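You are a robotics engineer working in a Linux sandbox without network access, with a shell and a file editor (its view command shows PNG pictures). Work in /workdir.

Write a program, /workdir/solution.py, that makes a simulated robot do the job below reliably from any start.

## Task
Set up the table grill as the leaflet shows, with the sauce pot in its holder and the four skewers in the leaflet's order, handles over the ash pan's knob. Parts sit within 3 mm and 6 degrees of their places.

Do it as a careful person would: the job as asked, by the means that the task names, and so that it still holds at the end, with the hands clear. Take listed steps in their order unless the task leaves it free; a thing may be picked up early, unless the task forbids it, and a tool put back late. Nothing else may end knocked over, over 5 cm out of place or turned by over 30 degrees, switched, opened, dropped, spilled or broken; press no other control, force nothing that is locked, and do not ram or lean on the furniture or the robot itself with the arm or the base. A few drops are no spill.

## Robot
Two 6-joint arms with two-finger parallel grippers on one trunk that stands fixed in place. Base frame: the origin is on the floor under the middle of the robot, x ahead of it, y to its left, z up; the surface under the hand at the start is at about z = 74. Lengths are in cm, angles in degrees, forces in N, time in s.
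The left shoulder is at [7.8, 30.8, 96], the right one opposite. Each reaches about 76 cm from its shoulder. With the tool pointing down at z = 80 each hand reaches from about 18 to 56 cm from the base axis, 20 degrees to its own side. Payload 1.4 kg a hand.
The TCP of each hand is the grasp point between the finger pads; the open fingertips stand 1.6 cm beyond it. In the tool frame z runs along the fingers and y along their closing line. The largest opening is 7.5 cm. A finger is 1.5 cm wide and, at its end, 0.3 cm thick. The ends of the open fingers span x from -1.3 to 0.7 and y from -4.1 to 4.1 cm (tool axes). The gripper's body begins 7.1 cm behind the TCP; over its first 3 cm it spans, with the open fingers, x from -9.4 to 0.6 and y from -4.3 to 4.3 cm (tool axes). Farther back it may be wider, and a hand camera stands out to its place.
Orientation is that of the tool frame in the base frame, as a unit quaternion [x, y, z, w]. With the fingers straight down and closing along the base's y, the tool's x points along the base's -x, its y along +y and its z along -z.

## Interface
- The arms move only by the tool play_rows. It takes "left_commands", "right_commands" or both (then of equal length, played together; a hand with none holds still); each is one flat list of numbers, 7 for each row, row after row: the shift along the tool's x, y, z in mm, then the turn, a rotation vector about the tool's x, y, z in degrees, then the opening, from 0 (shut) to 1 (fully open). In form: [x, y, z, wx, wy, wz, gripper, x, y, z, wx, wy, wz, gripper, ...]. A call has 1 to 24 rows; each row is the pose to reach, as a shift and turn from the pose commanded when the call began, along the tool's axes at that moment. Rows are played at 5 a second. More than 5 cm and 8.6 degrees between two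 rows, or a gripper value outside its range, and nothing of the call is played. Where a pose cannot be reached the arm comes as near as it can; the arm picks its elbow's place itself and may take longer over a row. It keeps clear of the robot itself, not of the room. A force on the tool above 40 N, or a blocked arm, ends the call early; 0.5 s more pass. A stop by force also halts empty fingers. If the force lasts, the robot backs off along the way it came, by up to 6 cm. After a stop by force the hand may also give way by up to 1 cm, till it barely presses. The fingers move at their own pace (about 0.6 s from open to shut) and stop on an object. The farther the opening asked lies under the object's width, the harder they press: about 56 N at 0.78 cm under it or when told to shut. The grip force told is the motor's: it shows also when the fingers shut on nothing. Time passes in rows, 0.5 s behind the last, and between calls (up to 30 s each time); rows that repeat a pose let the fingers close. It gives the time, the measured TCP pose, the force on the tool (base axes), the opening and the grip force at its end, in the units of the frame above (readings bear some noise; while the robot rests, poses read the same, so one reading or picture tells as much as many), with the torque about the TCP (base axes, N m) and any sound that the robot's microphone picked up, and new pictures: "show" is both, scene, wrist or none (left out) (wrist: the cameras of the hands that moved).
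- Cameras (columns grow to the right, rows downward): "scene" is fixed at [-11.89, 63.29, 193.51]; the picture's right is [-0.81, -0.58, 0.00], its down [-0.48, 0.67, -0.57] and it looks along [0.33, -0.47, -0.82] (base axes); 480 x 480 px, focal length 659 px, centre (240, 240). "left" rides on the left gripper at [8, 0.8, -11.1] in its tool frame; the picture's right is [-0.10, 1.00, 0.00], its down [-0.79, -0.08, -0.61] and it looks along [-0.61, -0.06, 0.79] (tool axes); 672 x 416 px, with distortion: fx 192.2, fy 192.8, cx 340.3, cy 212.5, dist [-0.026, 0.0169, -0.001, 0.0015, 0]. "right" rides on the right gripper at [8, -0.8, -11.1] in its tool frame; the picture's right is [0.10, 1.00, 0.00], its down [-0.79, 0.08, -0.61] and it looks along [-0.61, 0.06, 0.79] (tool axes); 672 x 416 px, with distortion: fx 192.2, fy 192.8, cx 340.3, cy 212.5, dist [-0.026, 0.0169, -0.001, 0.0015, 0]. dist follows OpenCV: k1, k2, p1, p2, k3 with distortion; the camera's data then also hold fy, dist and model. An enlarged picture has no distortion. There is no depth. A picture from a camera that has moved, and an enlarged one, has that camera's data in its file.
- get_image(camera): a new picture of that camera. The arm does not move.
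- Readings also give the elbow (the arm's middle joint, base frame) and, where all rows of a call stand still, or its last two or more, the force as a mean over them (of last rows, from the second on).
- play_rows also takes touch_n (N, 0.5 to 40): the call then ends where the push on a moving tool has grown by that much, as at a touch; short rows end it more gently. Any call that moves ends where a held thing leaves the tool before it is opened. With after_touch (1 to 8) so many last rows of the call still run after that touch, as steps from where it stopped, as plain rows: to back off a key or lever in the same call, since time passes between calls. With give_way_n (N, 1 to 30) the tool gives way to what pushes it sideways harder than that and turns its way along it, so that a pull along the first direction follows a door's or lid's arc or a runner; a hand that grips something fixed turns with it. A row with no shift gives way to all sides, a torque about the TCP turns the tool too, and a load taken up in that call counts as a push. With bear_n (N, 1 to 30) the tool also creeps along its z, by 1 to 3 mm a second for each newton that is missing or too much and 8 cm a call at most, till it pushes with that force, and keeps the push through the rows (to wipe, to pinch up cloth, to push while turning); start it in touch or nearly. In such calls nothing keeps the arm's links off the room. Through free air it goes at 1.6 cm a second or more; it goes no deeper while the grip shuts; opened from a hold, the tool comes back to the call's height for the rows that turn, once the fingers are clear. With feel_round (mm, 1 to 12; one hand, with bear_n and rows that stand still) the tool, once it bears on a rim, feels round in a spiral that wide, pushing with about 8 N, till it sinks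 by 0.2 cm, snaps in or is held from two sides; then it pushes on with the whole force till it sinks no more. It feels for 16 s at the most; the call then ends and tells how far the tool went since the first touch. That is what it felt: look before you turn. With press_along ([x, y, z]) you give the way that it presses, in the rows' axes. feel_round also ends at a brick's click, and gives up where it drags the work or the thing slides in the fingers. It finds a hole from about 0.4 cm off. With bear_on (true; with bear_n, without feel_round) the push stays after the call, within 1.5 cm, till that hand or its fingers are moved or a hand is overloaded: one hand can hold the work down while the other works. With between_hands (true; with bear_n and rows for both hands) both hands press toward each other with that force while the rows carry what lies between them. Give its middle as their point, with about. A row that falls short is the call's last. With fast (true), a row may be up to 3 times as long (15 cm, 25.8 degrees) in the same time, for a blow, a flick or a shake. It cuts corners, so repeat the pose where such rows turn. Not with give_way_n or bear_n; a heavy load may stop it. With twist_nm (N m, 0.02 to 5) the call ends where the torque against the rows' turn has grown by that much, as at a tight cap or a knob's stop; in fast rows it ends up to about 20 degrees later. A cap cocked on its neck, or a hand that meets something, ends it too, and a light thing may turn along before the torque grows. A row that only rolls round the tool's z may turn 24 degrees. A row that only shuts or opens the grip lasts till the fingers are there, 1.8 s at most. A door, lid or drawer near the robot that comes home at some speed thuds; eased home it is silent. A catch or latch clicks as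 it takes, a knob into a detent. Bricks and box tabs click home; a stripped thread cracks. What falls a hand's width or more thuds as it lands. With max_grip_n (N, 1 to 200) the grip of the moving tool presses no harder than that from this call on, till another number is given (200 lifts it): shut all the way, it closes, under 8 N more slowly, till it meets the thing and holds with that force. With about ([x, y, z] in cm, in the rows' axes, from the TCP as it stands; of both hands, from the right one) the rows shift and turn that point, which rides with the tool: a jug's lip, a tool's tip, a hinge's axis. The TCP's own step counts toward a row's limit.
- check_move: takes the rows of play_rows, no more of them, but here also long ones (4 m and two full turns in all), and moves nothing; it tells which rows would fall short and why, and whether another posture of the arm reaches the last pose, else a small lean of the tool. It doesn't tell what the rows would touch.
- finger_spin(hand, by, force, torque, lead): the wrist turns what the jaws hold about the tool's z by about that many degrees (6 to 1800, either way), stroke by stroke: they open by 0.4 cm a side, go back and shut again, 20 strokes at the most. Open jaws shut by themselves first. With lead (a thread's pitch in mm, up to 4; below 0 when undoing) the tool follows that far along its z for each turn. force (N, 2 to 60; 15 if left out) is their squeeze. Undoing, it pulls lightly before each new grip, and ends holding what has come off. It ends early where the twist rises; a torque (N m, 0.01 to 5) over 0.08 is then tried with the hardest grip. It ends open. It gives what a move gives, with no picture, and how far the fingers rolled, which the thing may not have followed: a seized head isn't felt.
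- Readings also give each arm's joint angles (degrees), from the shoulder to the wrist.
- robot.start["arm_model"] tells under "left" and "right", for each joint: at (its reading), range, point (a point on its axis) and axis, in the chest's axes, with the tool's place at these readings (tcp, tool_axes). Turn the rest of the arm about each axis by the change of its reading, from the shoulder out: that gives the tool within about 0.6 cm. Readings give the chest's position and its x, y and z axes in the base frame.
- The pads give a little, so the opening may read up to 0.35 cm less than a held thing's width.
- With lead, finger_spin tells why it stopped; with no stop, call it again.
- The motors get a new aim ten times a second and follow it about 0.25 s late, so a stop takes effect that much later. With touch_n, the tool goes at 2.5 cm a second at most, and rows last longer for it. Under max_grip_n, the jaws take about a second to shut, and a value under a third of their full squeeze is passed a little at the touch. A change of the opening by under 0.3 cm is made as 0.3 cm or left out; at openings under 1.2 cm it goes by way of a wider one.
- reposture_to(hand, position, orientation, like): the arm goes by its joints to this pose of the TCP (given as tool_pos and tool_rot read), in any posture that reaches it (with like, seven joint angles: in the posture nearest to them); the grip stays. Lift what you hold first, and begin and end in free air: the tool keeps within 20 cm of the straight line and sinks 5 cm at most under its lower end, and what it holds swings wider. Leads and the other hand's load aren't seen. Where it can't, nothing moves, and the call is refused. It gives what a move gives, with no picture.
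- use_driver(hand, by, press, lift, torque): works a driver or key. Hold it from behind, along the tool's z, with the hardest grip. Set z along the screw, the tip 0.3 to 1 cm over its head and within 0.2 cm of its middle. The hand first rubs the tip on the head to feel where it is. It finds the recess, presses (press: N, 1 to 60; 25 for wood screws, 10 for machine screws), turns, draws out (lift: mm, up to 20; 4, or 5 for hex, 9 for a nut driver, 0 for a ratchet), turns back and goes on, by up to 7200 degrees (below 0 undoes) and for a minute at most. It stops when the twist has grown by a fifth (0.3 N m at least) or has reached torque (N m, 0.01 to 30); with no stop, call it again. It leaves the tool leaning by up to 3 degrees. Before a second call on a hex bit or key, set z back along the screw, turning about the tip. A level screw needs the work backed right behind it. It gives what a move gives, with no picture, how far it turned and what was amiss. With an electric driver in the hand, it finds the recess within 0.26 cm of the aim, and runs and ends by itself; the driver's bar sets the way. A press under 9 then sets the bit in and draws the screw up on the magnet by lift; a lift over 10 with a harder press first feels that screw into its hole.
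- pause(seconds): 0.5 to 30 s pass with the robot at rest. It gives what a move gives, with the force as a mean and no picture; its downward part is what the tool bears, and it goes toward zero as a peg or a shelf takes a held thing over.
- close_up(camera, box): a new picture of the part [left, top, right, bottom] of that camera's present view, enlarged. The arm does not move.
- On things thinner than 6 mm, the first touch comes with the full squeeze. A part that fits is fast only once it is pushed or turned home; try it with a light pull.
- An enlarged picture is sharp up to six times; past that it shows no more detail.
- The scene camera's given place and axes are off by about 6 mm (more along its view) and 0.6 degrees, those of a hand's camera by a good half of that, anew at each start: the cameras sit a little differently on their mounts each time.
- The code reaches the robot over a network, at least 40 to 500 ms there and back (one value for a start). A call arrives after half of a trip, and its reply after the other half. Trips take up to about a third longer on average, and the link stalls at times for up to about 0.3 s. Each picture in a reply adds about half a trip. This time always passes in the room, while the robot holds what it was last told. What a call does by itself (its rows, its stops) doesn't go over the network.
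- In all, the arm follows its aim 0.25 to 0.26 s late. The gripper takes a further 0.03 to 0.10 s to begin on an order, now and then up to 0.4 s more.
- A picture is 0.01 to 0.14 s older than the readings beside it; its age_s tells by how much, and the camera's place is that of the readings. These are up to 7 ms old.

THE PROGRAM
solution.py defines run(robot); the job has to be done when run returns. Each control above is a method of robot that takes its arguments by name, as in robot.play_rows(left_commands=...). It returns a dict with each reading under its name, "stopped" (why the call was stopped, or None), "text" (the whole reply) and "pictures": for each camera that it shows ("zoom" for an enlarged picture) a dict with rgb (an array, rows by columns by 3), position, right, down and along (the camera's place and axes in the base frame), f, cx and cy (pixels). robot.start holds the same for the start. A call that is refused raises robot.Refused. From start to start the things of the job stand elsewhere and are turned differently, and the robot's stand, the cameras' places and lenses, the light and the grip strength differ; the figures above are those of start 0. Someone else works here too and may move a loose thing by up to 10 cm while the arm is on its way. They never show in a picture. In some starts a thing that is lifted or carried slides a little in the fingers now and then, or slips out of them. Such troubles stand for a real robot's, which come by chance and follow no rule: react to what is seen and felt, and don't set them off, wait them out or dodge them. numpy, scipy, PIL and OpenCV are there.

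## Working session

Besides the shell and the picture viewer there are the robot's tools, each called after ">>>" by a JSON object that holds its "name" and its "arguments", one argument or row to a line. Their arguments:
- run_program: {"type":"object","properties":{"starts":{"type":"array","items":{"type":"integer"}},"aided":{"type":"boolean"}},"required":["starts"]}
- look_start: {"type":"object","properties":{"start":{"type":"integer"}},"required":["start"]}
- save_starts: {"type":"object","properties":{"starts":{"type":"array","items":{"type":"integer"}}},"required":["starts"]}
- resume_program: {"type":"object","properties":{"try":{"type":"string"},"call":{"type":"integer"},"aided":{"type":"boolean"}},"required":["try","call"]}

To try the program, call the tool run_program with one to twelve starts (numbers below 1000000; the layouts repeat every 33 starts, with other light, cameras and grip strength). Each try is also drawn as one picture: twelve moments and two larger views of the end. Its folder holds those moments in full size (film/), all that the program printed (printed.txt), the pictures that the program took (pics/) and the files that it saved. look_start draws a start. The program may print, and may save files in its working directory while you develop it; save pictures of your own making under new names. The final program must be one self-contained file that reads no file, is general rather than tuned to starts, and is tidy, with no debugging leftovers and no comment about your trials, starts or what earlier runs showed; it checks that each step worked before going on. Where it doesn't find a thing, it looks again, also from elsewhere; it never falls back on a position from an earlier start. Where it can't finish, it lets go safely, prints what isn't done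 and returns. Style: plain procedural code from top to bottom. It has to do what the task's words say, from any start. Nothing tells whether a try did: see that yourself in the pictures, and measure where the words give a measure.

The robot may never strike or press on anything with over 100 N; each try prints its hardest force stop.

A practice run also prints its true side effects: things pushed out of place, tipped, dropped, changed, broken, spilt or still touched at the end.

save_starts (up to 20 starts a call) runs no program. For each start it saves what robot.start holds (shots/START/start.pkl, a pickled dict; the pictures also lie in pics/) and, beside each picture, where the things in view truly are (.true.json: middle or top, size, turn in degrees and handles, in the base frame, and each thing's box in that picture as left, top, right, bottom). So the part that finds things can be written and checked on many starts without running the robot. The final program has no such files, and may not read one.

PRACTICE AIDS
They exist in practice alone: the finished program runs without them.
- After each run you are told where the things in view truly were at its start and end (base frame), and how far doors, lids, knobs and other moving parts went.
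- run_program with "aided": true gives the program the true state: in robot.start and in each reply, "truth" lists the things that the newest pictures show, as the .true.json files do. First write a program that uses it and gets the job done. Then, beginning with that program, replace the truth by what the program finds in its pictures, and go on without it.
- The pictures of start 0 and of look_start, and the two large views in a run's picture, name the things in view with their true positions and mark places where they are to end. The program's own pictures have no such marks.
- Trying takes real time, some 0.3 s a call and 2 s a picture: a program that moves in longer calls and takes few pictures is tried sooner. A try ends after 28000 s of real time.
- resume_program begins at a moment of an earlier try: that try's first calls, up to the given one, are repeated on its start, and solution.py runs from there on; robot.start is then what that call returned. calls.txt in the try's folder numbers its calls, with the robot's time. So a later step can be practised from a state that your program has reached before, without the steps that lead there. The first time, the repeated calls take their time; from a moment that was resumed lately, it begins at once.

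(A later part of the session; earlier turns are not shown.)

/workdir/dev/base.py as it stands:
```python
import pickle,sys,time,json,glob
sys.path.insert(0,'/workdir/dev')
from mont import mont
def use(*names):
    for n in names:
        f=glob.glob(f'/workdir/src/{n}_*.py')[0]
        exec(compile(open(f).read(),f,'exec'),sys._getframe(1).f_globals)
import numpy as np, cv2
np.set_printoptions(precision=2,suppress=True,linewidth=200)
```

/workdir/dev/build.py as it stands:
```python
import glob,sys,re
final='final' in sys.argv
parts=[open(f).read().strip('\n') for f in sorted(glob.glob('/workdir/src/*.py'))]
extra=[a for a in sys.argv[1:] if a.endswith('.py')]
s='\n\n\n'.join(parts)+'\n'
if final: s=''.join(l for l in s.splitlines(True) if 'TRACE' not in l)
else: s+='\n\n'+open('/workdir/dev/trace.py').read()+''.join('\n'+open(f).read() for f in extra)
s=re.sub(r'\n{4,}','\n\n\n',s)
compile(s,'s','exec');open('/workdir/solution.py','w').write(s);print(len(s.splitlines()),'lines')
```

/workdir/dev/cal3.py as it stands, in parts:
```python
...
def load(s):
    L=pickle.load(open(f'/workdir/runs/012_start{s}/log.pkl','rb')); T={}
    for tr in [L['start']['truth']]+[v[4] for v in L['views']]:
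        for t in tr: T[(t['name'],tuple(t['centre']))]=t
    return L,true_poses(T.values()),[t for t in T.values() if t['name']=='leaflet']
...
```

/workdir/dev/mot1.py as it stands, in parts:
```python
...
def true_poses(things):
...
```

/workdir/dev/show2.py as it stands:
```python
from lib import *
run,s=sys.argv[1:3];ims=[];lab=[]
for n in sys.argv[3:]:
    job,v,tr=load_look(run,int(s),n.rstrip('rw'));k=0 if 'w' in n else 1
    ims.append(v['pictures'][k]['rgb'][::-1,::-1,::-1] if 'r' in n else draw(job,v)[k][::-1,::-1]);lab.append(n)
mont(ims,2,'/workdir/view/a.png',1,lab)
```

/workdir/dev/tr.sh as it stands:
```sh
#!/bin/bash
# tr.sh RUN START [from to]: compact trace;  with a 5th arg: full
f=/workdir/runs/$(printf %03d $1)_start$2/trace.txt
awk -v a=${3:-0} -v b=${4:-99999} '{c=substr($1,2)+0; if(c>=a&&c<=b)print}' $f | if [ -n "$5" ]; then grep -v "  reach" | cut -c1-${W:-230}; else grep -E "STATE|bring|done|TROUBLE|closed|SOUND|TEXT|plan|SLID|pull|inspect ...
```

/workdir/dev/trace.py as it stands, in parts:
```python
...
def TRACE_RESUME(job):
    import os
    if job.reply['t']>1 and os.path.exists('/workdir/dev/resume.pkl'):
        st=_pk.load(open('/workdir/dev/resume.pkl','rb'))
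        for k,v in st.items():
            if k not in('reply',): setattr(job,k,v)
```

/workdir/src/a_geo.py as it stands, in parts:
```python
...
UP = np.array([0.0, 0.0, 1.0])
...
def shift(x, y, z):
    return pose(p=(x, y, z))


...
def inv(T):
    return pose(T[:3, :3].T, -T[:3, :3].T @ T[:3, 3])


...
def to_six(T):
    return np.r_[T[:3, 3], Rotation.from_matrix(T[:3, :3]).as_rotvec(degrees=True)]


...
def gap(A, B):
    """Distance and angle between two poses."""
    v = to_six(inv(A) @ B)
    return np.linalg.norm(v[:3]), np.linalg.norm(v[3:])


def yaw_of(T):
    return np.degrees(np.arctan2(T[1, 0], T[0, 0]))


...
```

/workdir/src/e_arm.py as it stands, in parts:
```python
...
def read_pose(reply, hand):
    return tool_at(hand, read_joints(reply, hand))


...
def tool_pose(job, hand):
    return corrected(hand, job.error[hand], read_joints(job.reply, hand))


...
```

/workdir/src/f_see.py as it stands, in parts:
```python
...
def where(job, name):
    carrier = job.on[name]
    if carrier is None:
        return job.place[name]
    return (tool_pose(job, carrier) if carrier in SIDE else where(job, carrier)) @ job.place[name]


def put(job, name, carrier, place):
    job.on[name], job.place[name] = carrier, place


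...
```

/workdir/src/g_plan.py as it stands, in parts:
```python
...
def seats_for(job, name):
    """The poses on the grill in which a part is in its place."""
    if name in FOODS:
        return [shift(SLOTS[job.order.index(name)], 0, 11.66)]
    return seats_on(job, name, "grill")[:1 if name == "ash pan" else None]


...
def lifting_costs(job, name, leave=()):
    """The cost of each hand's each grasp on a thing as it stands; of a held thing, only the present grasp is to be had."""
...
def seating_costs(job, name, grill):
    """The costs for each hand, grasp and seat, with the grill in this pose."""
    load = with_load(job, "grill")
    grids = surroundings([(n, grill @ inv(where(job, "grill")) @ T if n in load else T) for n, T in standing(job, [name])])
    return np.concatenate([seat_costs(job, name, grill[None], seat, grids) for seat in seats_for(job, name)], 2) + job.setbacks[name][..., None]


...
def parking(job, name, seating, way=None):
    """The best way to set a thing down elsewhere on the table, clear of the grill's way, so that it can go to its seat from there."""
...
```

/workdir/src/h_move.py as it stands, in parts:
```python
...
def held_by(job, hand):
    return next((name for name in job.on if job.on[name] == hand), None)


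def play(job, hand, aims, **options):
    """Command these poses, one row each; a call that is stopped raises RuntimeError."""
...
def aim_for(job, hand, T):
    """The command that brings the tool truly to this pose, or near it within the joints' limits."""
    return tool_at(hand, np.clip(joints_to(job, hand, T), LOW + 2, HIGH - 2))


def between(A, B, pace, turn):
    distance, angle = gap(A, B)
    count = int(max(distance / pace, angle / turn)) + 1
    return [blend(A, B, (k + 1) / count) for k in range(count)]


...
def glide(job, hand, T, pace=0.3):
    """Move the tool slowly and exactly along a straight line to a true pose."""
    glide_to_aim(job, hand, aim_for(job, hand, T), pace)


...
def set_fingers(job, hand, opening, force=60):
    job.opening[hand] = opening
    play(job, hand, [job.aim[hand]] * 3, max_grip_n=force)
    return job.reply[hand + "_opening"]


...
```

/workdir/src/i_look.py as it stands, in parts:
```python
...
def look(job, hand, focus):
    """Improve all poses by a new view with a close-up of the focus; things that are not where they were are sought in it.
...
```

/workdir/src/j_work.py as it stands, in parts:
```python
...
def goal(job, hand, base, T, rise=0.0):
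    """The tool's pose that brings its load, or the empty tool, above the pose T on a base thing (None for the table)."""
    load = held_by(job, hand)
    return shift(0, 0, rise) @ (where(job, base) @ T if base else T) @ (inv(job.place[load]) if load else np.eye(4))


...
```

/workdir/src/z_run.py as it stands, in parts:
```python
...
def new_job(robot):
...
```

View /workdir/runs/023_start0/film.png

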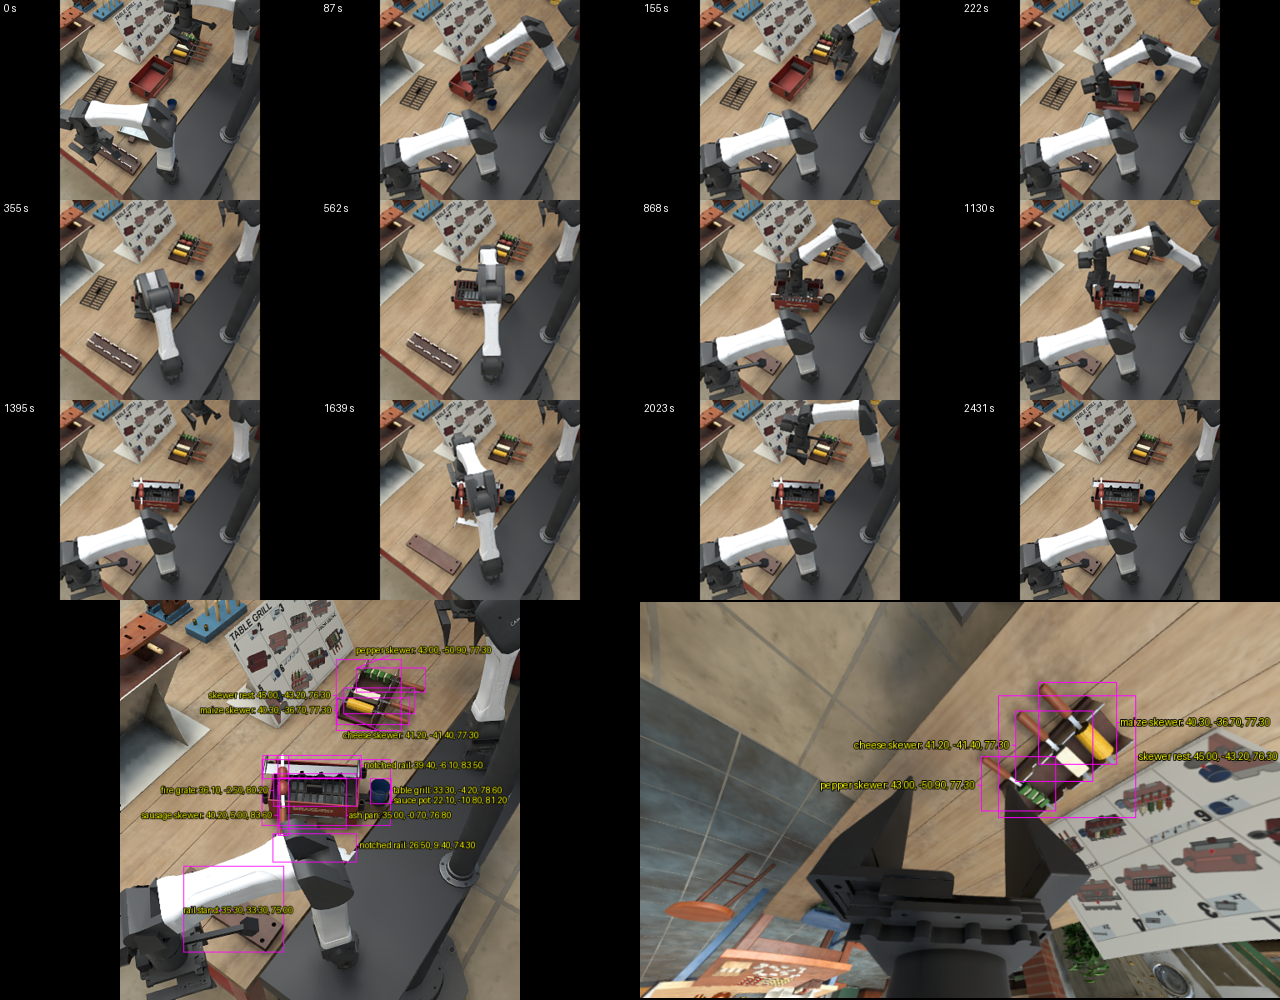

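```bash
cd /workdir/dev; W=200 ./tr.sh 23 0 179 355 f | grep -v register | sed 's/  */ /g'
```

```text
[179 442 509] SLID grate [0.57 0.83 0.54 0.56] [ 0.01 -0.01 -0.02 0.28 -3.36 -0.25]
[179 442 510] look 31 l corr 0.12 1.3 *grill 0.71/3229 skewe 0.45/318 *grate 0.83/12533 leafl 0.47/855 peppe 0.46/227 | grate true [ 0.09 8.87 11.1 ] err [-0. -0. 0.05] yaw -0.8 tilt 3 est 3.4
[183 450 521] look 32 l corr 0.16 0.4 *grill 0.83/4472 *grate 0.82/12456 leafl 0.49/580 | grate true [ 0.27 -0.01 11.7 ] err [-0.09 -0.03 0.05] yaw -0.1 tilt 1 est 0.6
[183 450 521] home grill grate 5.60 [0.19 0.08]
[186 456 531] look 33 l corr 0.10 0.2 *grill 0.83/5403 *grate 0.79/12610 leafl 0.47/562 | grate true [ 0.03 1.17 10.4 ] err [-0.06 -0.05 0.09] yaw -0.2 tilt 4 est 3.9
[186 456 531] home grill grate 3.60 [1.16 1.1 ]
[190 464 542] look 34 l corr 0.06 0.2 *grill 0.83/4884 *grate 0.83/12633 leafl 0.45/609 | grate true [ 0.01 0.14 11.7 ] err [-0.03 0.03 0.04] yaw -0.8 tilt 1 est 0.7
[190 464 542] home grill grate 5.60 [0.21 0.12]
[193 468 548] look 35 l corr 0.05 0.1 *grill 0.83/4826 *grate 0.82/12663 leafl 0.47/598 | grate true [-0.04 0.05 11.7 ] err [-0.01 0.04 0.08] yaw 0.1 tilt 1 est 0.3
[193 468 548] home grill grate 5.60 [0.12 0.05]
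[196 474 555] look 36 l corr 0.09 0.3 *grill 0.82/6170 *grate 0.78/11380 leafl 0.50/578 maize 0.46/205 | grate true [-0.11 0.32 10. ] err [-0.03 -0.07 0.04] yaw -0.1 tilt 1 est 0.5
[196 474 555] home grill grate 3.60 [0.31 0.36]
[200 482 565] look 37 l corr 0.07 0.1 *grill 0.76/5860 leafl 0.45/346 | grate true [-0.04 0.05 6.3 ] err [ 0.04 -0.12 0.11] yaw 0.1 tilt 0 est 0.2
[200 482 565] home grill grate 0.35 [0.09 0.12]
[207 497 578] look 38 l corr 0.17 0.4 *grill 0.71/4091 *grate 0.81/12449 sausa 0.43/351 peppe 0.43/417 | grill true [-3.16 0.32 -0. ] err [ 0.01 -0.04 0.47] yaw 0.1 tilt 0 est 0.2
[207 497 578] done grate [-0.1 0.29 0.1 0.2 ]
[207 497 578] STATE grate
[207 497 579] bring grate 0.00 left 1 True
[212 510 588] look 39 l corr 0.28 0.7 *grate 0.74/12459 
[217 521 596] look 40 l corr 0.06 0.3 *grate 0.74/12532 
[217 521 596] home grate None 3.60 [0.21 0.19]
[220 526 601] look 41 l corr 0.10 0.1 *grate 0.76/12772 
[220 526 601] home grate None 0 [0.06 0.06]
[221 528 603] closed grate 0.78 [-0.05 0.01 -0.05 0.1 -0.2 0.13]
[230 556 637] look 42 l corr 0.21 0.8 *grill 0.81/3624 *grate 0.81/12475 | grate true [ 0.5 -7.42 13. ] err [-0.21 0.03 0.13] yaw -0.1 tilt 1 est 1.4
[236 570 656] look 43 l corr 0.24 0.2 *grill 0.72/2257 *grate 0.78/12430 | grate true [ 0.1 0.09 11.5 ] err [0.1 0.07 0.13] yaw 0.1 tilt 0 est 0.3
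[236 570 656] home grill grate 5.60 [0.28 0.18]
[239 574 662] look 44 l corr 0.07 0.2 *grill 0.73/2205 *grate 0.77/12454 | grate true [ 0.18 0.04 11.6 ] err [-0. 0.04 0.15] yaw 0.1 tilt 0 est 0.2
[239 574 662] home grill grate 5.60 [0.21 0.05]
[242 578 669] look 45 l corr 0.03 0.1 *grill 0.71/1799 *grate 0.79/12426 | grate true [-0. -0.09 11.6 ] err [0.08 0.06 0.06] yaw 0.3 tilt 0 est 0.1
[242 578 669] home grill grate 5.60 [0.12 0.13]
[245 584 679] look 46 l corr 0.07 0.2 *grill 0.75/2893 *grate 0.81/12409 | grate true [-0.15 0.46 10.6 ] err [-0. 0.06 0.07] yaw -0.1 tilt 2 est 1.8
[245 584 679] home grill grate 3.60 [0.56 1.07]
[248 589 688] look 47 l corr 0.11 0.2 *grill 0.74/1937 *grate 0.79/12422 | grate true [ 0.05 0. 11.6 ] err [ 0.05 -0.02 0.11] yaw 0.0 tilt 0 est 0.2
[248 589 688] home grill grate 5.60 [0.1 0.09]
[251 594 698] look 48 l corr 0.04 0.2 *grill 0.73/2582 *grate 0.81/12425 | grate true [-0.01 0.5 10.6 ] err [0.09 0.01 0.07] yaw -0.0 tilt 2 est 1.6
[251 594 698] home grill grate 3.60 [0.52 1.05]
[254 600 709] look 49 l corr 0.04 0.1 *grill 0.75/2636 *grate 0.78/12461 | grate true [-0.04 0.05 11.7 ] err [0.13 0.06 0.1 ] yaw -0.1 tilt 0 est 0.3
[254 600 709] home grill grate 5.60 [0.16 0.07]
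[257 605 718] look 50 l corr 0.12 0.1 *grill 0.81/3948 *grate 0.79/12404 | grate true [-0.17 0.01 9.6 ] err [0.26 0.06 0.1 ] yaw 0.1 tilt 0 est 0.3
[257 605 718] home grill grate 3.60 [0.13 0.11]
[261 614 729] look 51 l corr 0.04 0.1 *grill 0.87/3449 *grate 0.77/12425 | grate true [-0.4 0.03 6.7 ] err [ 0.49 -0.01 0.01] yaw 0.1 tilt 0 est 0.2
[261 614 729] home grill grate 0.35 [0.11 0.21]
[268 628 742] look 52 l corr 0.04 0.4 *grill 0.59/5680 ash p 0.43/1598 *grate 0.68/11643 | grill true [ 3.48 -0.16 -0. ] err [-0.32 0.08 0.68] yaw -0.0 tilt 0 est 0.5
[268 628 742] done grate [-0.12 0.08 -0.12 0.46]
[268 628 742] STATE first rail
[268 628 742] bring first rail 0.00 left 19 True
[273 642 752] look 53 l corr 0.54 1.1 grate 0.28/290 leafl 0.43/356 *first 0.75/1677 
[276 648 756] look 54 l corr 0.09 0.2 *first 0.69/2380 
[276 648 756] home first rail None 3.60 [0.17 0.12]
[279 653 761] look 55 l corr 0.08 0.3 *first 0.71/2407 
[279 653 761] home first rail None 0 [0.13 0.11]
[280 655 763] closed first rail 0.27 [-0.07 0.09 -0.09 -0.19 -0.17 0.3 ]
[287 676 790] look 56 l corr 0.54 0.6 *grill 0.59/3429 ash p 0.48/2248 *first 0.79/1719 | first rail true [-0.37 -5.53 15. ] err [ 0.39 -0.05 -0.1 ] yaw 0.3 tilt 2 est 1.5
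[290 681 798] look 57 l corr 0.09 0.2 *grill 0.70/3761 *first 0.79/1725 | first rail true [-0.42 -4.81 13.6 ] err [ 0.3 -0.06 -0.13] yaw 0.0 tilt 1 est 0.2
[290 681 798] home grill first rail 3.25 [0.18 0.25]
[295 693 817] look 58 l corr 0.03 0.1 *grill 0.69/4257 *first 0.80/1720 | first rail true [-0.54 -4.62 12.2 ] err [ 0.34 -0.01 -0.09] yaw 0.0 tilt 1 est 1.2
[295 693 817] home grill first rail 1.25 [0.43 0.94]
[300 706 832] look 59 l corr 0.06 0.1 *grill 0.73/3722 *first 0.77/1721 | first rail true [-0.33 -4.86 13.2 ] err [ 0.31 0.02 -0.07] yaw 0.1 tilt 0 est 0.1
[300 706 832] home grill first rail 3.25 [0.17 0.12]
[303 711 841] look 60 l corr 0.04 0.1 *grill 0.76/3510 *first 0.77/1728 | first rail true [-0.07 -5.01 11.1 ] err [ 0.23 0. -0.06] yaw 0.3 tilt 1 est 0.4
[303 711 841] home grill first rail 1.25 [0.16 0.29]
[307 719 853] look 61 l corr 0.03 0.1 *grill 0.76/3443 *first 0.77/1724 | first rail true [-0.07 -5.01 10.4 ] err [ 0.25 0.03 -0.05] yaw 0.0 tilt 1 est 0.4
[307 719 853] home grill first rail 0.35 [0.18 0.08]
[314 733 865] look 62 l corr 0.10 0.3 *grill 0.60/4915 *first 0.54/2352 | first rail true [-0.01 -4.7 10. ] err [ 0.17 -0.16 0. ] yaw -0.1 tilt 7 est 2.5
[314 733 865] done first rail [0.16 0.15 0. 2.48]
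[314 733 865] STATE second rail
[314 733 865] bring second rail 3.18 left 11 True
[319 748 872] look 63 l corr 0.21 0.7 leafl 0.50/366 *secon 0.77/2099 
[322 753 875] look 64 l corr 0.03 0.3 leafl 0.49/355 *secon 0.75/2405 
[322 753 875] home second rail None 3.60 [0.1 0.28]
[327 765 882] look 65 l corr 0.09 0.4 *secon 0.70/3005 
[327 765 882] home second rail None 0 [0.08 0.02]
[328 767 883] closed second rail 0.27 [-0.01 -0.07 0.02 0.14 0.35 -0.1 ]
[335 788 901] look 66 l corr 0.27 0.7 *grill 0.50/1426 first 0.40/2170 *secon 0.77/2628 | second rail true [-0.24 4.9 15. ] err [0.39 0.13 0.35] yaw -0.4 tilt 2 est 1.5
[339 797 909] look 67 l corr 0.18 0.2 *grill 0.55/1454 first 0.47/2504 *secon 0.79/2566 | second rail true [-0.38 4.87 12.9 ] err [0.34 0.06 0.14] yaw -0.0 tilt 0 est 0.3
[339 797 909] home grill second rail 3.25 [0.09 0.26]
[342 802 915] look 68 l corr 0.06 0.1 *grill 0.53/1303 first 0.49/2724 *secon 0.75/2341 | second rail true [-0.14 5.07 11.4 ] err [0.3 0.05 0.11] yaw -0.1 tilt 0 est 0.4
[342 802 915] home grill second rail 1.25 [0.21 0.29]
[346 810 925] look 69 l corr 0.01 0.1 *grill 0.52/1173 *secon 0.74/2229 | second rail true [-0.14 5.07 10.1 ] err [0.26 0.05 0.12] yaw -0.1 tilt 0 est 0.4
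[346 810 925] home grill second rail 0.35 [0.18 0.16]
[353 824 937] look 70 l corr 0.15 0.1 *grill 0.52/2379 first 0.39/2533 *secon 0.36/2429 | second rail true [-0.04 5.25 10. ] err [-0.09 -0.21 0.26] yaw -1.5 tilt 7 est 1.7
[353 824 937] done second rail [-0.13 0.04 0.26 2.29]
[353 824 937] STATE grate
[353 824 937] bring grate 2.64 right 14 True
```

```bash
cd /workdir/dev; cat lib.py | head -40; cat > fin.py <<'EOF'
# fin.py RUN START [look numbers]: truth in the grill's frame at some looks
from lib import *
import glob,re
from mot1 import true_poses
def show(run,s,n):
    st,v,tr=pickle.load(open(f'/workdir/runs/{int(run):03d}_start{s}/look{n}.pkl','rb'))
    W=true_poses(tr)
    if 'grill' not in W: print(n,'no grill');return
    print(n,' | '.join('%s %s y%d t%s'%(t['name'][:9],(inv(W['grill'])@np.r_[t['centre'],1])[:3].round(2),(t['turn']-yaw_of(W['grill'])+90)%180-90,t['tilt']) for t in tr if np.linalg.norm((inv(W['grill'])@np.r_[t['centre'],1])[:2])<18 and 'grill' not in t['name']))
run,s=sys.argv[1:3]
N=sorted(int(re.findall(r'look(\d+)',f)[0]) for f in glob.glob(f'/workdir/runs/{int(run):03d}_start{s}/look*.pkl'))
for n in (sys.argv[3:] or N[-1:]): show(run,s,n)
EOF
python3 - <<'EOF'
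import pickle
st,v,tr=pickle.load(open('/workdir/runs/023_start24/look60.pkl','rb'));print(tr[0]);print(tr[-1])
EOF
grep -n "def true_poses" -A22 mot1.py
```

```text
from base import *
import glob as _g
for _f in sorted(_g.glob('/workdir/src/*.py')): exec(compile(open(_f).read(),_f,'exec'))
from mot1 import true_poses,overlay,start_truth
VERB=[]
def TRACE(*a): VERB.append(' '.join(('%.2f'%x if isinstance(x,(float,np.floating)) else str(x)) for x in a))
def TRACE_LOOK(*a): pass
def TRACE_SAVE(*a): pass
def TRACE_STATE(*a): pass
def revive(v):
    for p in v['pictures']:
        if p['rgb'].ndim<3: p['rgb']=cv2.imdecode(p['rgb'],1)
        t=p['rgb'].astype(np.float32);p['tones']=[cv2.GaussianBlur(t,(0,0),s) for s in (0.8,1.6,3.2)]
    return v
def rd(run,s): return glob.glob(f'/workdir/runs/{int(run):03d}_*{s}')[0] if not os.path.exists(f'/workdir/runs/{int(run):03d}_start{s}') else f'/workdir/runs/{int(run):03d}_start{s}'
import os
def load_look(run,s,n):
    st,v,tr=pickle.load(open(rd(run,s)+f'/look{n}.pkl','rb'));return SimpleNamespace(**{'unsure':set(),'handled':set(),**st}),revive(v),tr
def load_views(run,s,tag='survey'):
    st,vs,tr=pickle.load(open(rd(run,s)+f'/{tag}.pkl','rb'));return SimpleNamespace(**{'unsure':set(),'handled':set(),**st}),[[revive(v) for v in x] for x in vs]
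def draw(job,v,scale=1):
    return [np.ascontiguousarray(overlay(p,v['tool']@p['mount'],[(SHAPES[n],where(job,n)) for n in job.place],scale,[(v['cover'],v['tool'])])) for p in v['pictures']]
{'name': 'table grill', 'centre': [46.7, 6.0, 78.6], 'size': [31.5, 13.0, 9.2], 'yaw': -67.0, 'tilt': 0, 'foot_top_z': [74.0, 83.2]}
{'name': 'leaflet', 'centre': [90.1, 25.0, 87.3], 'size': [42.0, 19.3, 26.5], 'yaw': 90.0, 'tilt': 0, 'foot_top_z': [74.0, 100.5]}
33:def true_poses(things):
34-    out={}
35-    for t in things:
36-        n=t['name'];T=flat(*t['centre'][:2],t['yaw'],t['centre'][2]-t['size'][2]/2)
37-        if n=='table grill': T=T@shift(-3.05,0,0)
38-        if n=='ash pan': T=T@shift(0,-4.55,0)
39-        if n=='rail stand': T=T@spin(2,90)
40-        if n.endswith('skewer'): T=flat(*t['centre'][:2],t['yaw'],t['centre'][2])@shift(0,3.45,0)
41-        if n=='notched rail': out[RAILS[RAILS[0] in out]]=T
42-        elif n in NAMES: out[NAMES[n]]=T
43-    return out
44-def start_truth(s):
45-    T={}
46-    for c in ['scene','left','right']:
47-        for t in json.load(open(f'/workdir/shots/{s%33}/pics/000_{c}.true.json'))['things']: T[(t['name'],tuple(t['centre']))]=t
48-    return true_poses(T.values())
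49-def mount(h):
50-    s=SIDE[h]; u,_,v=np.linalg.svd(np.c_[[-0.0975*s,0.9952,0],[-0.787,-0.077*s,-0.612],[-0.6093,-0.06*s,0.7907]])
51-    return pose(u@v,(8,0.8*s,-11.1))
52-def overlay(pic,cam,items,scale=2,cover=()):
53-    im=cv2.resize(pic['rgb'][:,:,::-1],None,fx=scale,fy=scale,interpolation=cv2.INTER_CUBIC)
54-    for sh,T in items:
55-        i=edges_in_view(pic,cam,sh,T,[x for x in items if x[0] is not sh or x[1] is not T]+list(cover))
```

```bash
cd /workdir/dev; sed -i "s/t\['turn'\]/t['yaw']/" fin.py; python3 fin.py 23 24; python3 fin.py 23 12; python3 fin.py 23 28; python3 fin.py 23 0 62 66 70 71; python3 show2.py 23 0 49 50 51 52
```

```text
131 ash pan [-0.04 -2.16  2.8 ] y0 t0 | fire grat [-0.31  0.01  6.2 ] y0 t0 | notched r [-0.04 -4.99 10.  ] y0 t0 | notched r [-0.04  5.01 10.  ] y0 t0 | sausage s [-7.14 -3.28 11.7 ] y0 t0 | maize ske [-2.35 -3.25 11.7 ] y0 t0 | pepper sk [ 2.44 -3.22 11.7 ] y0 t0 | cheese sk [ 7.29 -3.32 11.7 ] y1 t0 | sauce pot [16.    0.04  7.2 ] y60 t0
203 ash pan [ 0.15 -2.19  2.8 ] y0 t0 | fire grat [0.05 0.01 6.2 ] y0 t0 | notched r [-0.08  4.99 10.  ] y0 t0 | notched r [ 0.04 -4.99 10.  ] y0 t0 | sausage s [-7.12 -3.36 11.7 ] y1 t0 | maize ske [-2.38 -3.05 11.9 ] y-88 t90 | pepper sk [ 2.44 -3.3  11.7 ] y1 t0 | cheese sk [ 7.2  -3.13 11.7 ] y0 t0 | sauce pot [16.01  0.25  7.2 ] y28 t0
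159 ash pan [-0.19 -2.09  2.8 ] y0 t0 | fire grat [0.01 0.15 6.2 ] y0 t0 | notched r [ 0.09  5.11 10.  ] y0 t0 | notched r [-0.12 -4.68 10.  ] y0 t6 | sausage s [-7.34 -3.28 11.8 ] y-2 t0 | sauce pot [15.89 -0.14  7.2 ] y77 t0
62 ash pan [-0.17 -2.18  2.8 ] y0 t0 | fire grat [-0.43  0.16  6.2 ] y0 t0 | notched r [-0.01 -4.7  10.  ] y0 t7
66 ash pan [-0.17 -2.18  2.8 ] y0 t0 | fire grat [-0.43  0.16  6.2 ] y0 t0 | notched r [-0.01 -4.7  10.  ] y0 t7 | notched r [-0.24  4.9  15.  ] y2 t2
70 ash pan [-0.17 -2.18  2.8 ] y0 t0 | fire grat [-0.43  0.16  6.2 ] y0 t0 | notched r [-0.01 -4.7  10.  ] y0 t7 | notched r [-0.04  5.25 10.  ] y0 t7
71 ash pan [-0.17 -2.18  2.8 ] y0 t0 | fire grat [-0.43  0.16  6.2 ] y0 t0 | notched r [-0.01 -4.7  10.  ] y0 t7 | notched r [-0.04  5.25 10.  ] y0 t7
```

View /workdir/view/a.png

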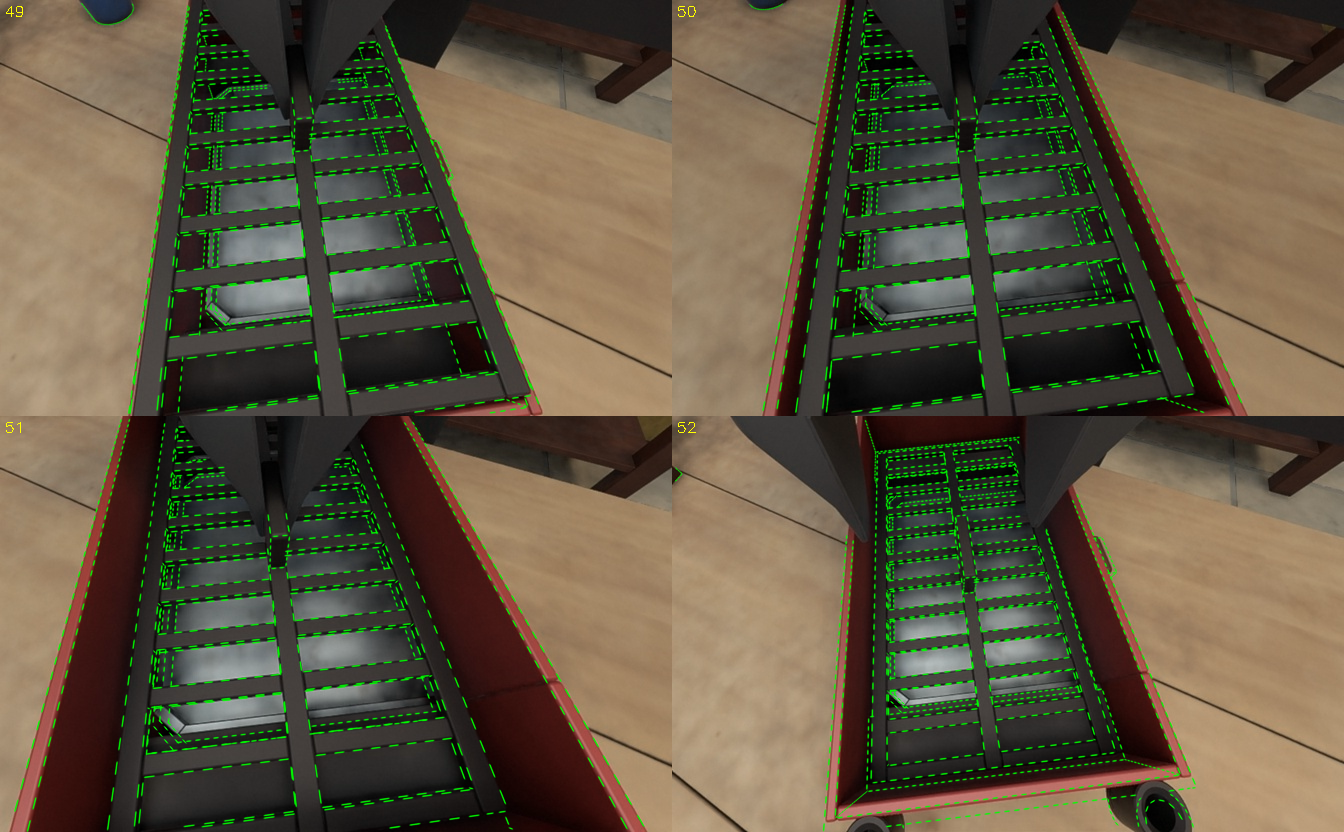

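```bash
cd /workdir/dev; sed -n 305,315p ../runs/023_start0/calls.txt | cut -c1-150; cat > exp_rail.py <<'EOF'
def _tr(job,tag,hand):
    from mot1 import true_poses
    tr=job.robot.get_image(camera='scene').get('truth'); tr2=job.robot.get_image(camera=hand).get('truth')
    tr=tr2 if any(t['name']=='table grill' for t in tr2) else tr
    W=true_poses(tr)
    print(tag,[((inv(W['grill'])@np.r_[t['centre'],1])[:3].round(2),t['tilt']) for t in tr if 'notched' in t['name'] and np.linalg.norm((inv(W['grill'])@np.r_[t['centre'],1])[:2])<9],'lag',to_six(inv(job.aim[hand])@read_pose(job.reply,hand)),job.reply[hand+'_opening'])
def run(robot):
    job=new_job(robot); TRACE_RESUME(job)
    hand='left';name=held_by(job,hand)
    seat=min(seats_for(job,name),key=lambda s:sum(gap(where(job,'grill')@s,where(job,name))))
    _tr(job,'start',hand)
    glide(job, hand, goal(job, hand, 'grill', seat, -0.25), 0.15); _tr(job,'pressed',hand)
    put(job,name,'grill',seat)
    set_fingers(job,hand,1.5); _tr(job,'opened',hand)
    glide(job, hand, shift(0, 0, 4.5) @ tool_pose(job, hand), 0.4); _tr(job,'up',hand)
EOF
cat > mkres.py <<'EOF'
import sys,pickle
run,s,n=sys.argv[1:4]
import glob
d=glob.glob(f'/workdir/runs/{int(run):03d}_*{s}')[0]
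st=pickle.load(open(f'{d}/{n}.pkl','rb'))
st=st[0] if isinstance(st,tuple) else st
pickle.dump(st,open('/workdir/dev/resume.pkl','wb'));print(st['reply']['t'])
EOF
python3 mkres.py 23 0 look61; cd ..; python3 dev/build.py dev/exp_rail.py
```

```text
305 719.0 s play_rows
306 719.1 s get_image
307 719.2 s close_up
308 723.9 s play_rows
309 725.3 s play_rows
310 730.7 s play_rows
311 731.5 s play_rows
312 733.1 s play_rows
313 733.2 s get_image
314 733.3 s close_up
315 739.2 s play_rows
719.0
2094 lines
```

>>> {"name": "resume_program", "arguments": {
  "try": "023_start0",
  "call": 307,
  "aided": true
}}

```text
start 0: the program ran to its end; ended at 733 s after 14 calls; force stops 0; side effects: none; picture: runs/024_start0/film.png
truly, at the start (base frame, cm): table grill middle [45.3, -13.5, 78.6], turned -89.0 degrees; ash pan middle [34.4, 17.0, 75.4], turned -164.0 degrees; fire grate middle [65.2, 10.8, 75.6], turned 103.0 degrees; notched rail middle [35.1, 35.5, 77.4], turned 3.0 degrees; notched rail middle [35.3, 31.1, 77.4], turned 3.0 degrees; sausage skewer middle [42.1, -46.2, 77.3], turned -79.0 degrees; maize skewer middle [40.3, -36.7, 77.3], turned -79.0 degrees; pepper skewer middle [43.0, -50.9, 77.3], turned -79.0 degrees; cheese skewer middle [41.2, -41.4, 77.3], turned -79.0 degrees; sauce pot middle [28.0, -3.9, 76.2], turned 14.0 degrees; rail stand middle [35.2, 33.3, 75.0], turned -87.0 degrees; skewer rest middle [45.0, -43.2, 76.3], turned -79.0 degrees
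truly, at the end (base frame, cm): table grill middle [33.3, -4.2, 78.6], turned -150.0 degrees; ash pan middle [35.0, -0.7, 76.8], turned -150.0 degrees; fire grate middle [36.4, -2.6, 80.2], turned -150.0 degrees; notched rail middle [33.6, 1.5, 84.0], turned -150.0 degrees; notched rail middle [35.4, 31.1, 77.4], turned 3.0 degrees; sausage skewer middle [42.1, -46.2, 77.3], turned -79.0 degrees; maize skewer middle [40.3, -36.7, 77.3], turned -79.0 degrees; pepper skewer middle [43.0, -50.9, 77.3], turned -79.0 degrees; cheese skewer middle [41.2, -41.4, 77.3], turned -79.0 degrees; sauce pot middle [26.6, -28.8, 76.2], turned -125.0 degrees; skewer rest middle [45.0, -43.2, 76.3], turned -79.0 degrees; rail stand middle [35.3, 33.3, 75.0], turned -87.0 degrees
start [(array([-0.07, -5.01, 10.4 ]), 1)] lag [-0.13  0.04  0.01 -0.25 -0.38 -0.05] 0.27
pressed [(array([-0.07, -5.01, 10.1 ]), 1)] lag [-0.19 -0.04 -0.24 -0.27 -0.36 -0.02] 0.27
opened [(array([-0.07, -5.01, 10.  ]), 0)] lag [-0.01 -0.07 -0.27 -0.21  0.03 -0.02] 1.47
up [(array([-0.06, -4.79, 10.  ]), 7)] lag [ 0.24  0.09 -0.38 -0.58  0.71  0.14] 1.47
```

```bash
cd /workdir/dev; ./tr.sh 23 14 | head -70; ./tr.sh 23 2 | head -24
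```

```text
[25 52 90] STATE ash pan
[25 52 104] plan 18 [ 45.98  -7.4   74.     0.     0.   -70.95] [('pot', 'right')]
[38 107 141] closed pot 4.64 [ 0.   -0.15 -0.08  0.29  0.11 -0.16]
[69 184 228] closed grill 0.40 [-0.   -0.07 -0.01  0.06  0.06 -0.04]
[102 271 348] done ash pan None
[102 271 348] STATE ash pan
[102 271 349] plan 5 [ 47.38  -8.92  74.     0.     0.   -71.36] []
[113 294 368] closed grill 0.40 [-0.15  0.01 -0.03 -0.08 -0.19  0.13]
[132 337 417] done ash pan None
[132 337 417] STATE ash pan
[132 337 418] plan 1 [ 47.22  -9.82  74.     0.     0.   -73.09] []
[132 337 418] bring ash pan 2.46 left 3 True
[142 366 440] TROUBLE the ash pan is not seen where it was
[144 374 444] STATE ash pan
[144 374 446] plan 1 [ 46.68 -10.05  74.     0.     0.   -75.61] []
[144 374 446] bring ash pan 3.87 left 2 True
[155 397 465] closed ash pan 3.56 [-0.05  0.02  0.05  0.01  0.04  0.08]
[187 462 545] done ash pan [ 0.11 -3.55 -0.    0.11]
[187 462 545] STATE ash pan
[204 510 581] done ash pan [-0.06 -0.05  0.    0.21]
[204 510 581] STATE grate
[204 510 581] bring grate inf left 0 True
[204 510 582] pull 4.60 left [  0.31   4.4    1.41  67.56 134.55 -66.81] [-10.   0.   0.]
[221 564 623] done grate None
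[221 564 623] STATE grate
[227 574 633] STATE grate
[227 574 633] bring grate inf left 0 True
[227 574 633] pull 3.47 left [  0.31   4.4    1.41  67.68 134.6  -66.68] [-12.   0.   0.]
[242 621 672] done grate None
[242 621 672] STATE grate
[248 634 685] STATE grate
[248 634 685] bring grate inf left 0 True
[248 634 686] pull 3.05 left [  0.31   4.4    1.41  67.77 134.57 -66.71] [-8.  0.  0.]
[261 676 720] done grate None
[261 676 720] STATE grate
[267 686 730] STATE grate
[267 686 731] bring grate inf left 0 True
[267 686 731] pull 3.05 left [ -1.85   4.46   1.41 126.63  40.32 -28.47] [-9.4  -3.42  0.  ]
[281 728 762] done grate None
[281 728 762] STATE grate
[287 739 772] STATE grate
[287 739 773] bring grate inf left 0 True
[287 739 773] pull 2.97 left [ -1.86   4.46   1.41 126.35  40.99 -28.15] [-7.52 -2.74  0.  ]
[300 780 803] done grate None
[300 780 803] STATE grate
[306 790 812] STATE grate
[306 790 813] bring grate inf left 0 True
[306 790 813] pull 2.82 left [  0.09   4.32   1.46 107.65  95.42 -44.59] [-8.  0.  0.]
[323 838 845] done grate None
[323 838 845] STATE grate
[328 847 853] STATE grate
[328 847 853] bring grate inf left 0 True
[328 847 854] pull 1.73 left [  0.08   4.32   1.46 107.2   95.79 -44.4 ] [-6.  0.  0.]
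[341 887 873] done grate None
[341 887 873] STATE grate
[346 896 881] STATE grate
[346 896 881] bring grate inf left 0 True
[346 896 881] pull 1.34 left [ -1.71   4.32   1.46 108.37  94.81 -44.89] [-5.64 -2.05  0.  ]
[359 936 901] done grate None
[359 936 901] STATE grate
[364 944 908] STATE grate
[364 944 908] bring grate inf left 0 True
[364 944 908] pull 1.34 left [ -1.72   4.32   1.46 107.1   95.89 -44.36] [-5.64 -2.05  0.  ]
[377 984 928] done grate None
[377 984 928] STATE grate
[382 993 935] STATE grate
[382 993 936] bring grate inf left 0 True
[382 993 936] pull 1.34 left [ -1.72   4.32   1.46 107.18  95.82 -44.38] [-5.64 -2.05  0.  ]
[396 1036 958] done grate None
[396 1036 958] STATE grate
[23 49 94] STATE ash pan
[23 49 98] plan 9 [ 46.55 -15.04  74.     0.     0.   -75.86] []
[35 98 132] closed grill 0.40 [-0.09 -0.    0.14  0.14  0.02 -0.22]
[60 164 227] done ash pan None
[60 164 227] STATE ash pan
[60 164 228] plan 1 [ 46.89 -14.76  74.     0.     0.   -77.23] []
[60 164 228] bring ash pan 2.07 right 7 True
[74 205 262] closed ash pan 3.55 [-0.03 -0.03  0.02 -0.   -0.18  0.1 ]
[103 275 345] done ash pan [-0.01 -3.63 -0.    0.02]
[103 275 345] STATE ash pan
[119 324 379] done ash pan [-0.1  -0.01  0.    0.25]
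[119 324 379] STATE grate
[119 324 379] bring grate inf left 0 True
[119 324 379] pull 0.67 left [ -5.84   3.95   1.54  48.6  134.69 -16.68] [-7.52  2.74  0.  ]
[136 383 424] done grate None
[136 383 424] STATE grate
[142 395 435] STATE grate
[142 395 435] bring grate inf left 0 True
[142 395 436] pull 0.32 left [ -7.46   3.82   1.6   53.81 141.41 -14.41] [-5.91  1.04  0.  ]
[154 437 473] done grate None
[154 437 473] STATE grate
[160 448 484] STATE grate
[160 448 485] bring grate inf left 0 True
[160 448 485] pull 0.59 left [ -5.66   3.82   1.6   53.84 141.42 -14.42] [-3.94  0.69  0.  ]
```

```bash
cd /workdir/dev; W=170 ./tr.sh 23 2 119 175 f | grep -v -e register -e STATE| sed 's/  */ /g'; grep -E "  reach" ../runs/023_start2/trace.txt | awk '{c=substr($1,2)+0; if(c>119&&c<160)print}'; python3 - <<'EOF'
import pickle,glob
for n in range(22,36):
    try: st,v,tr=pickle.load(open(f'/workdir/runs/023_start2/look{n}.pkl','rb'))
    except: break
    print(n,st['reply']['t'],[(t['centre'],t['yaw'],t['tilt']) for t in tr if 'grate' in t['name']])
EOF
```

```text
[119 324 379] done ash pan [-0.1 -0.01 0. 0.25]
[119 324 379] bring grate inf left 0 True
[119 324 379] pull 0.67 left [ -5.84 3.95 1.54 48.6 134.69 -16.68] [-7.52 2.74 0. ]
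[127 349 396] look 21 l corr 0.74 0.8 *grate 0.84/12030 
[131 360 404] look 22 l corr 0.06 0.1 *grate 0.85/10915 
[131 360 404] home grate None 1.50 [0.04 0.06]
[136 383 424] done grate None
[142 395 435] locate grate share 0.79 colour 0.72 length 7072 [68.84 8.02 74. ] 20
[142 395 435] locate grate share 0.69 colour 0.68 length 7342 [67.16 7.42 74. ] 21
[142 395 435] locate grate share 0.54 colour 0.58 length 7824 [63.75 6.08 74. ] 21
[142 395 435] bring grate inf left 0 True
[142 395 436] pull 0.32 left [ -7.46 3.82 1.6 53.81 141.41 -14.41] [-5.91 1.04 0. ]
[146 408 444] look 23 l corr 0.27 0.3 *grate 0.86/12212 
[149 414 450] look 24 l corr 0.10 0.2 *grate 0.87/10790 
[149 414 450] home grate None 1.50 [0.08 0.2 ]
[154 437 473] done grate None
[160 448 484] locate grate share 0.79 colour 0.74 length 7593 [67.36 8.12 74. ] 21
[160 448 484] locate grate share 0.70 colour 0.66 length 7292 [69.05 8.79 74. ] 21
[160 448 484] locate grate share 0.60 colour 0.63 length 8042 [63.9 6.8 74. ] 21
[160 448 485] bring grate inf left 0 True
[160 448 485] pull 0.59 left [ -5.66 3.82 1.6 53.84 141.42 -14.42] [-3.94 0.69 0. ]
[164 460 495] look 25 l corr 0.20 0.3 *grate 0.85/12257 
[167 467 501] look 26 l corr 0.05 0.1 *grate 0.87/11833 
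[167 467 501] home grate None 1.50 [0.12 0.16]
[172 488 525] done grate None
[128 356 400]   reach [0.28 0.43] [ 0.21 -0.14  0.4 ]
[129 360 402]   reach [0.04 0.01] [-0.03  0.02  0.  ]
[147 414 448]   reach [0.08 0.09] [-0.03  0.06 -0.08]
22 359.8 [([70.0, 7.5, 75.6], -160.0, 0)]
23 407.9 [([68.6, 7.8, 75.6], -159.0, 0)]
24 414.2 [([68.6, 7.8, 75.6], -159.0, 0)]
25 460.1 [([67.1, 8.0, 75.6], -159.0, 0)]
26 466.8 [([67.1, 8.0, 75.6], -159.0, 0)]
27 510.7 [([65.9, 8.0, 75.6], -157.0, 0)]
28 520.9 [([65.9, 8.0, 75.6], -157.0, 0)]
29 564.4 [([64.4, 8.2, 75.6], -156.0, 0)]
30 574.6 [([64.4, 8.2, 75.6], -156.0, 0)]
31 615.7 [([63.7, 8.6, 75.6], -155.0, 0)]
32 622.1 [([63.7, 8.6, 75.6], -155.0, 0)]
```

```bash
cd /workdir/dev; cat > exp_pull.py <<'EOF'
def _tr(job,tag,hand):
    tr=job.robot.get_image(camera=hand).get('truth')
    print(tag,[(t['centre'],t['yaw'],t['tilt']) for t in tr if 'grate' in t['name']],'tool',tool_pose(job,hand)[:3,3],'lag',read_pose(job.reply,hand)[:3,3]-job.aim[hand][:3,3],job.reply[hand+'_force'])
def run(robot):
    job=new_job(robot); TRACE_RESUME(job)
    hand='left';pull=np.array([-7.52,2.74,0]);job.opening[hand]=0
    start=shift(0,0,-1.5)@tool_pose(job,hand)
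    _tr(job,'start',hand)
    glide(job,hand,shift(0,0,-0.4)@start); _tr(job,'down',hand)
    play(job,hand,between(job.aim[hand],aim_for(job,hand,shift(0,0,-1.8)@start),0.4,3));_tr(job,'press',hand)
    for k in range(1,6):
        play(job,hand,between(job.aim[hand],aim_for(job,hand,shift(*pull*k/4-1.8*UP)@start),0.5,3));_tr(job,'pull',hand)
EOF
python3 mkres.py 23 2 look22; cd ..; python3 dev/build.py dev/exp_pull.py; sed -n 130,132p runs/023_start2/calls.txt
```

```text
359.8
2091 lines
130 360.2 s get_image
131 360.7 s close_up
132 365.8 s play_rows
```

>>> {"name": "resume_program", "arguments": {
  "try": "023_start2",
  "call": 131,
  "aided": true
}}

```text
start 2: the program ran to its end; ended at 382 s after 17 calls; force stops 0; side effects: tg grate is still touched; picture: runs/025_start2/film.png
truly, at the start (base frame, cm): table grill middle [53.3, -22.7, 78.6], turned 4.0 degrees; ash pan middle [44.7, 9.1, 75.4], turned -75.0 degrees; fire grate middle [70.0, 7.5, 75.6], turned -160.0 degrees; notched rail middle [48.7, 28.9, 77.4], turned -8.0 degrees; notched rail middle [48.0, 24.5, 77.4], turned -8.0 degrees; sausage skewer middle [46.5, -60.6, 77.3], turned -98.0 degrees; maize skewer middle [47.8, -51.1, 77.3], turned -98.0 degrees; pepper skewer middle [45.8, -65.3, 77.3], turned -98.0 degrees; cheese skewer middle [47.1, -55.8, 77.3], turned -98.0 degrees; sauce pot middle [52.3, -38.8, 76.2], turned -128.0 degrees; rail stand middle [48.3, 26.7, 75.0], turned -98.0 degrees; skewer rest middle [50.2, -58.7, 76.3], turned -98.0 degrees
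truly, at the end (base frame, cm): table grill middle [47.2, -17.6, 78.6], turned -78.0 degrees; ash pan middle [44.4, -14.9, 76.8], turned -78.0 degrees; fire grate middle [64.8, 8.9, 75.6], turned -159.0 degrees; notched rail middle [48.7, 28.9, 77.4], turned -8.0 degrees; notched rail middle [48.0, 24.5, 77.4], turned -8.0 degrees; sausage skewer middle [46.5, -60.6, 77.3], turned -98.0 degrees; maize skewer middle [47.8, -51.1, 77.3], turned -98.0 degrees; pepper skewer middle [45.8, -65.3, 77.3], turned -98.0 degrees; cheese skewer middle [47.1, -55.8, 77.3], turned -98.0 degrees; sauce pot middle [52.3, -38.8, 76.2], turned -128.0 degrees; rail stand middle [48.3, 26.7, 75.0], turned -98.0 degrees; skewer rest middle [50.2, -58.7, 76.3], turned -98.0 degrees; leaflet middle [95.1, 5.0, 87.3], turned 90.0 degrees
start [([70.0, 7.5, 75.6], -160.0, 0)] tool [63.32  9.26 77.03] lag [-0.03  0.02  0.  ] [3.4, -2.2, -0.2]
down [([70.1, 7.5, 75.6], -160.0, 0)] tool [63.35  9.21 75.64] lag [ 0.03 -0.05  0.51] [-2.1, -0.8, 0.5]
press [([70.1, 7.5, 75.6], -160.0, 0)] tool [63.35  9.2  75.56] lag [ 0.02 -0.06  1.83] [-6.1, 2.8, 3.9]
pull [([70.3, 7.4, 75.6], -160.0, 0)] tool [63.44  9.14 75.55] lag [ 1.98 -0.82  1.84] [9.5, -3.0, 0.3]
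pull [([69.3, 7.6, 75.6], -159.0, 0)] tool [62.01  9.79 75.56] lag [ 2.43 -0.85  1.85] [8.9, -3.1, -0.6]
pull [([67.8, 7.9, 75.6], -159.0, 0)] tool [60.24 10.44 75.61] lag [ 2.54 -0.88  1.91] [8.4, -2.5, -0.8]
pull [([66.4, 8.4, 75.6], -159.0, 0)] tool [58.58 11.05 75.82] lag [ 2.76 -0.96  2.12] [7.8, -2.9, 0.0]
pull [([64.8, 8.9, 75.6], -159.0, 0)] tool [56.9  11.67 75.95] lag [ 2.96 -1.03  2.25] [8.2, -3.1, -0.7]
```

```bash
cd /workdir/dev; ls ../runs/023_start2/state_* | sort -t_ -k3 -n | tail -3; cat > /tmp/t.py <<'EOF'
import sys;sys.path.insert(0,'/workdir/dev')
from lib import *
import glob,re
f=sorted(glob.glob('/workdir/runs/023_start2/state_*'),key=lambda f:int(re.findall(r'state_(\d+)',f)[0]))[-1]
job=SimpleNamespace(**pickle.load(open(f,'rb')))
print(to_six(job.place['grate']),job.table)
a=lifting_costs(job,'grate',['grill']);b=lifting_costs(job,'grate');print(a.min(1),a.argmin(1),b.min(1))
s=seating_costs(job,'grate',where(job,'grill'));print(s.min((1,2)),s[0,a[0].argmin()])
print(parking(job,'grate',s)[0])
EOF
python3 /tmp/t.py; ./tr.sh 23 14 | tail -n +71 | grep -v -e STATE -e "grate inf" -e "grate None" | cut -c1-150 | head -60
```

```text
../runs/023_start2/state_212.pkl
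../runs/023_start2/state_223.pkl
../runs/023_start2/state_228.pkl
[63.03  8.73 74.   -0.01 -0.   26.01] (np.float64(32.829362136211564), np.float64(81.96672421358608), np.float64(-73.00289138588886), np.float64(33.864736600401855))
[1.58  inf] [5 0] [inf inf]
[0.63 0.  ] [0.63  inf]
inf
[401 1045 965] pull 1.21 left [  0.04   4.14   1.54 109.18 102.33 -37.59] [-3.94  0.69  0.  ]
[419 1092 992] pull 0.87 left [ -5.34   4.14   1.54 113.87  98.29 -39.2 ] [-2.57 -3.06  0.  ]
[437 1140 1023] pull 0.72 left [  3.66   4.14   1.54 110.75 101.02 -38.11] [-1.29  1.53  0.  ]
[453 1183 1054] bring grate 4.32 left 17 True
[465 1207 1070] closed grate 3.96 [ 0.09 -0.03 -0.07  0.04  0.16  0.03]
[472 1226 1092] TROUBLE the grill is not seen where it was
[493 1280 1144] bring grate 8.53 left 17 False
[497 1297 1161] TEXT ['stopped in row 22 (left hand): the held thing left the tool; the commanded pose is now the measured one']
[497 1303 1161] TROUBLE the left arm was stopped: stopped in row 22 (left hand): the held thing left the tool; the commanded pose is now the measured 
[505 1320 1174] bring grate 1.00 left 4 True
[517 1351 1192] closed grate 0.80 [ 0.1  -0.1   0.06  0.29 -0.28 -0.02]
[530 1388 1224]   SLID grate [0.69 0.69 0.83 0.83] [ 1.46  0.02 -0.99  0.01 -2.22  0.06]
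[557 1443 1279] TROUBLE the grate does not go into its place
[559 1450 1285] bring grate 2.50 left 4 True
[594 1520 1357] TROUBLE the grate does not go into its place
[610 1558 1390] bring grate 1.26 left 5 True
[622 1583 1409] TROUBLE the grate is not seen where it was
[624 1592 1413] bring grate 1.00 left 10 True
[639 1619 1431] closed grate 0.80 [ 0.12  0.04 -0.04  0.16  0.09 -0.01]
[668 1684 1492] done grate [ 0.12 -0.09  0.01  0.31]
[697 1744 1537] bring first rail inf left 0 True
[697 1744 1538] TROUBLE there is no room to work at the grill
[697 1744 1538] bring first rail inf left 0 True
[697 1744 1539] TROUBLE there is no room to work at the grill
```

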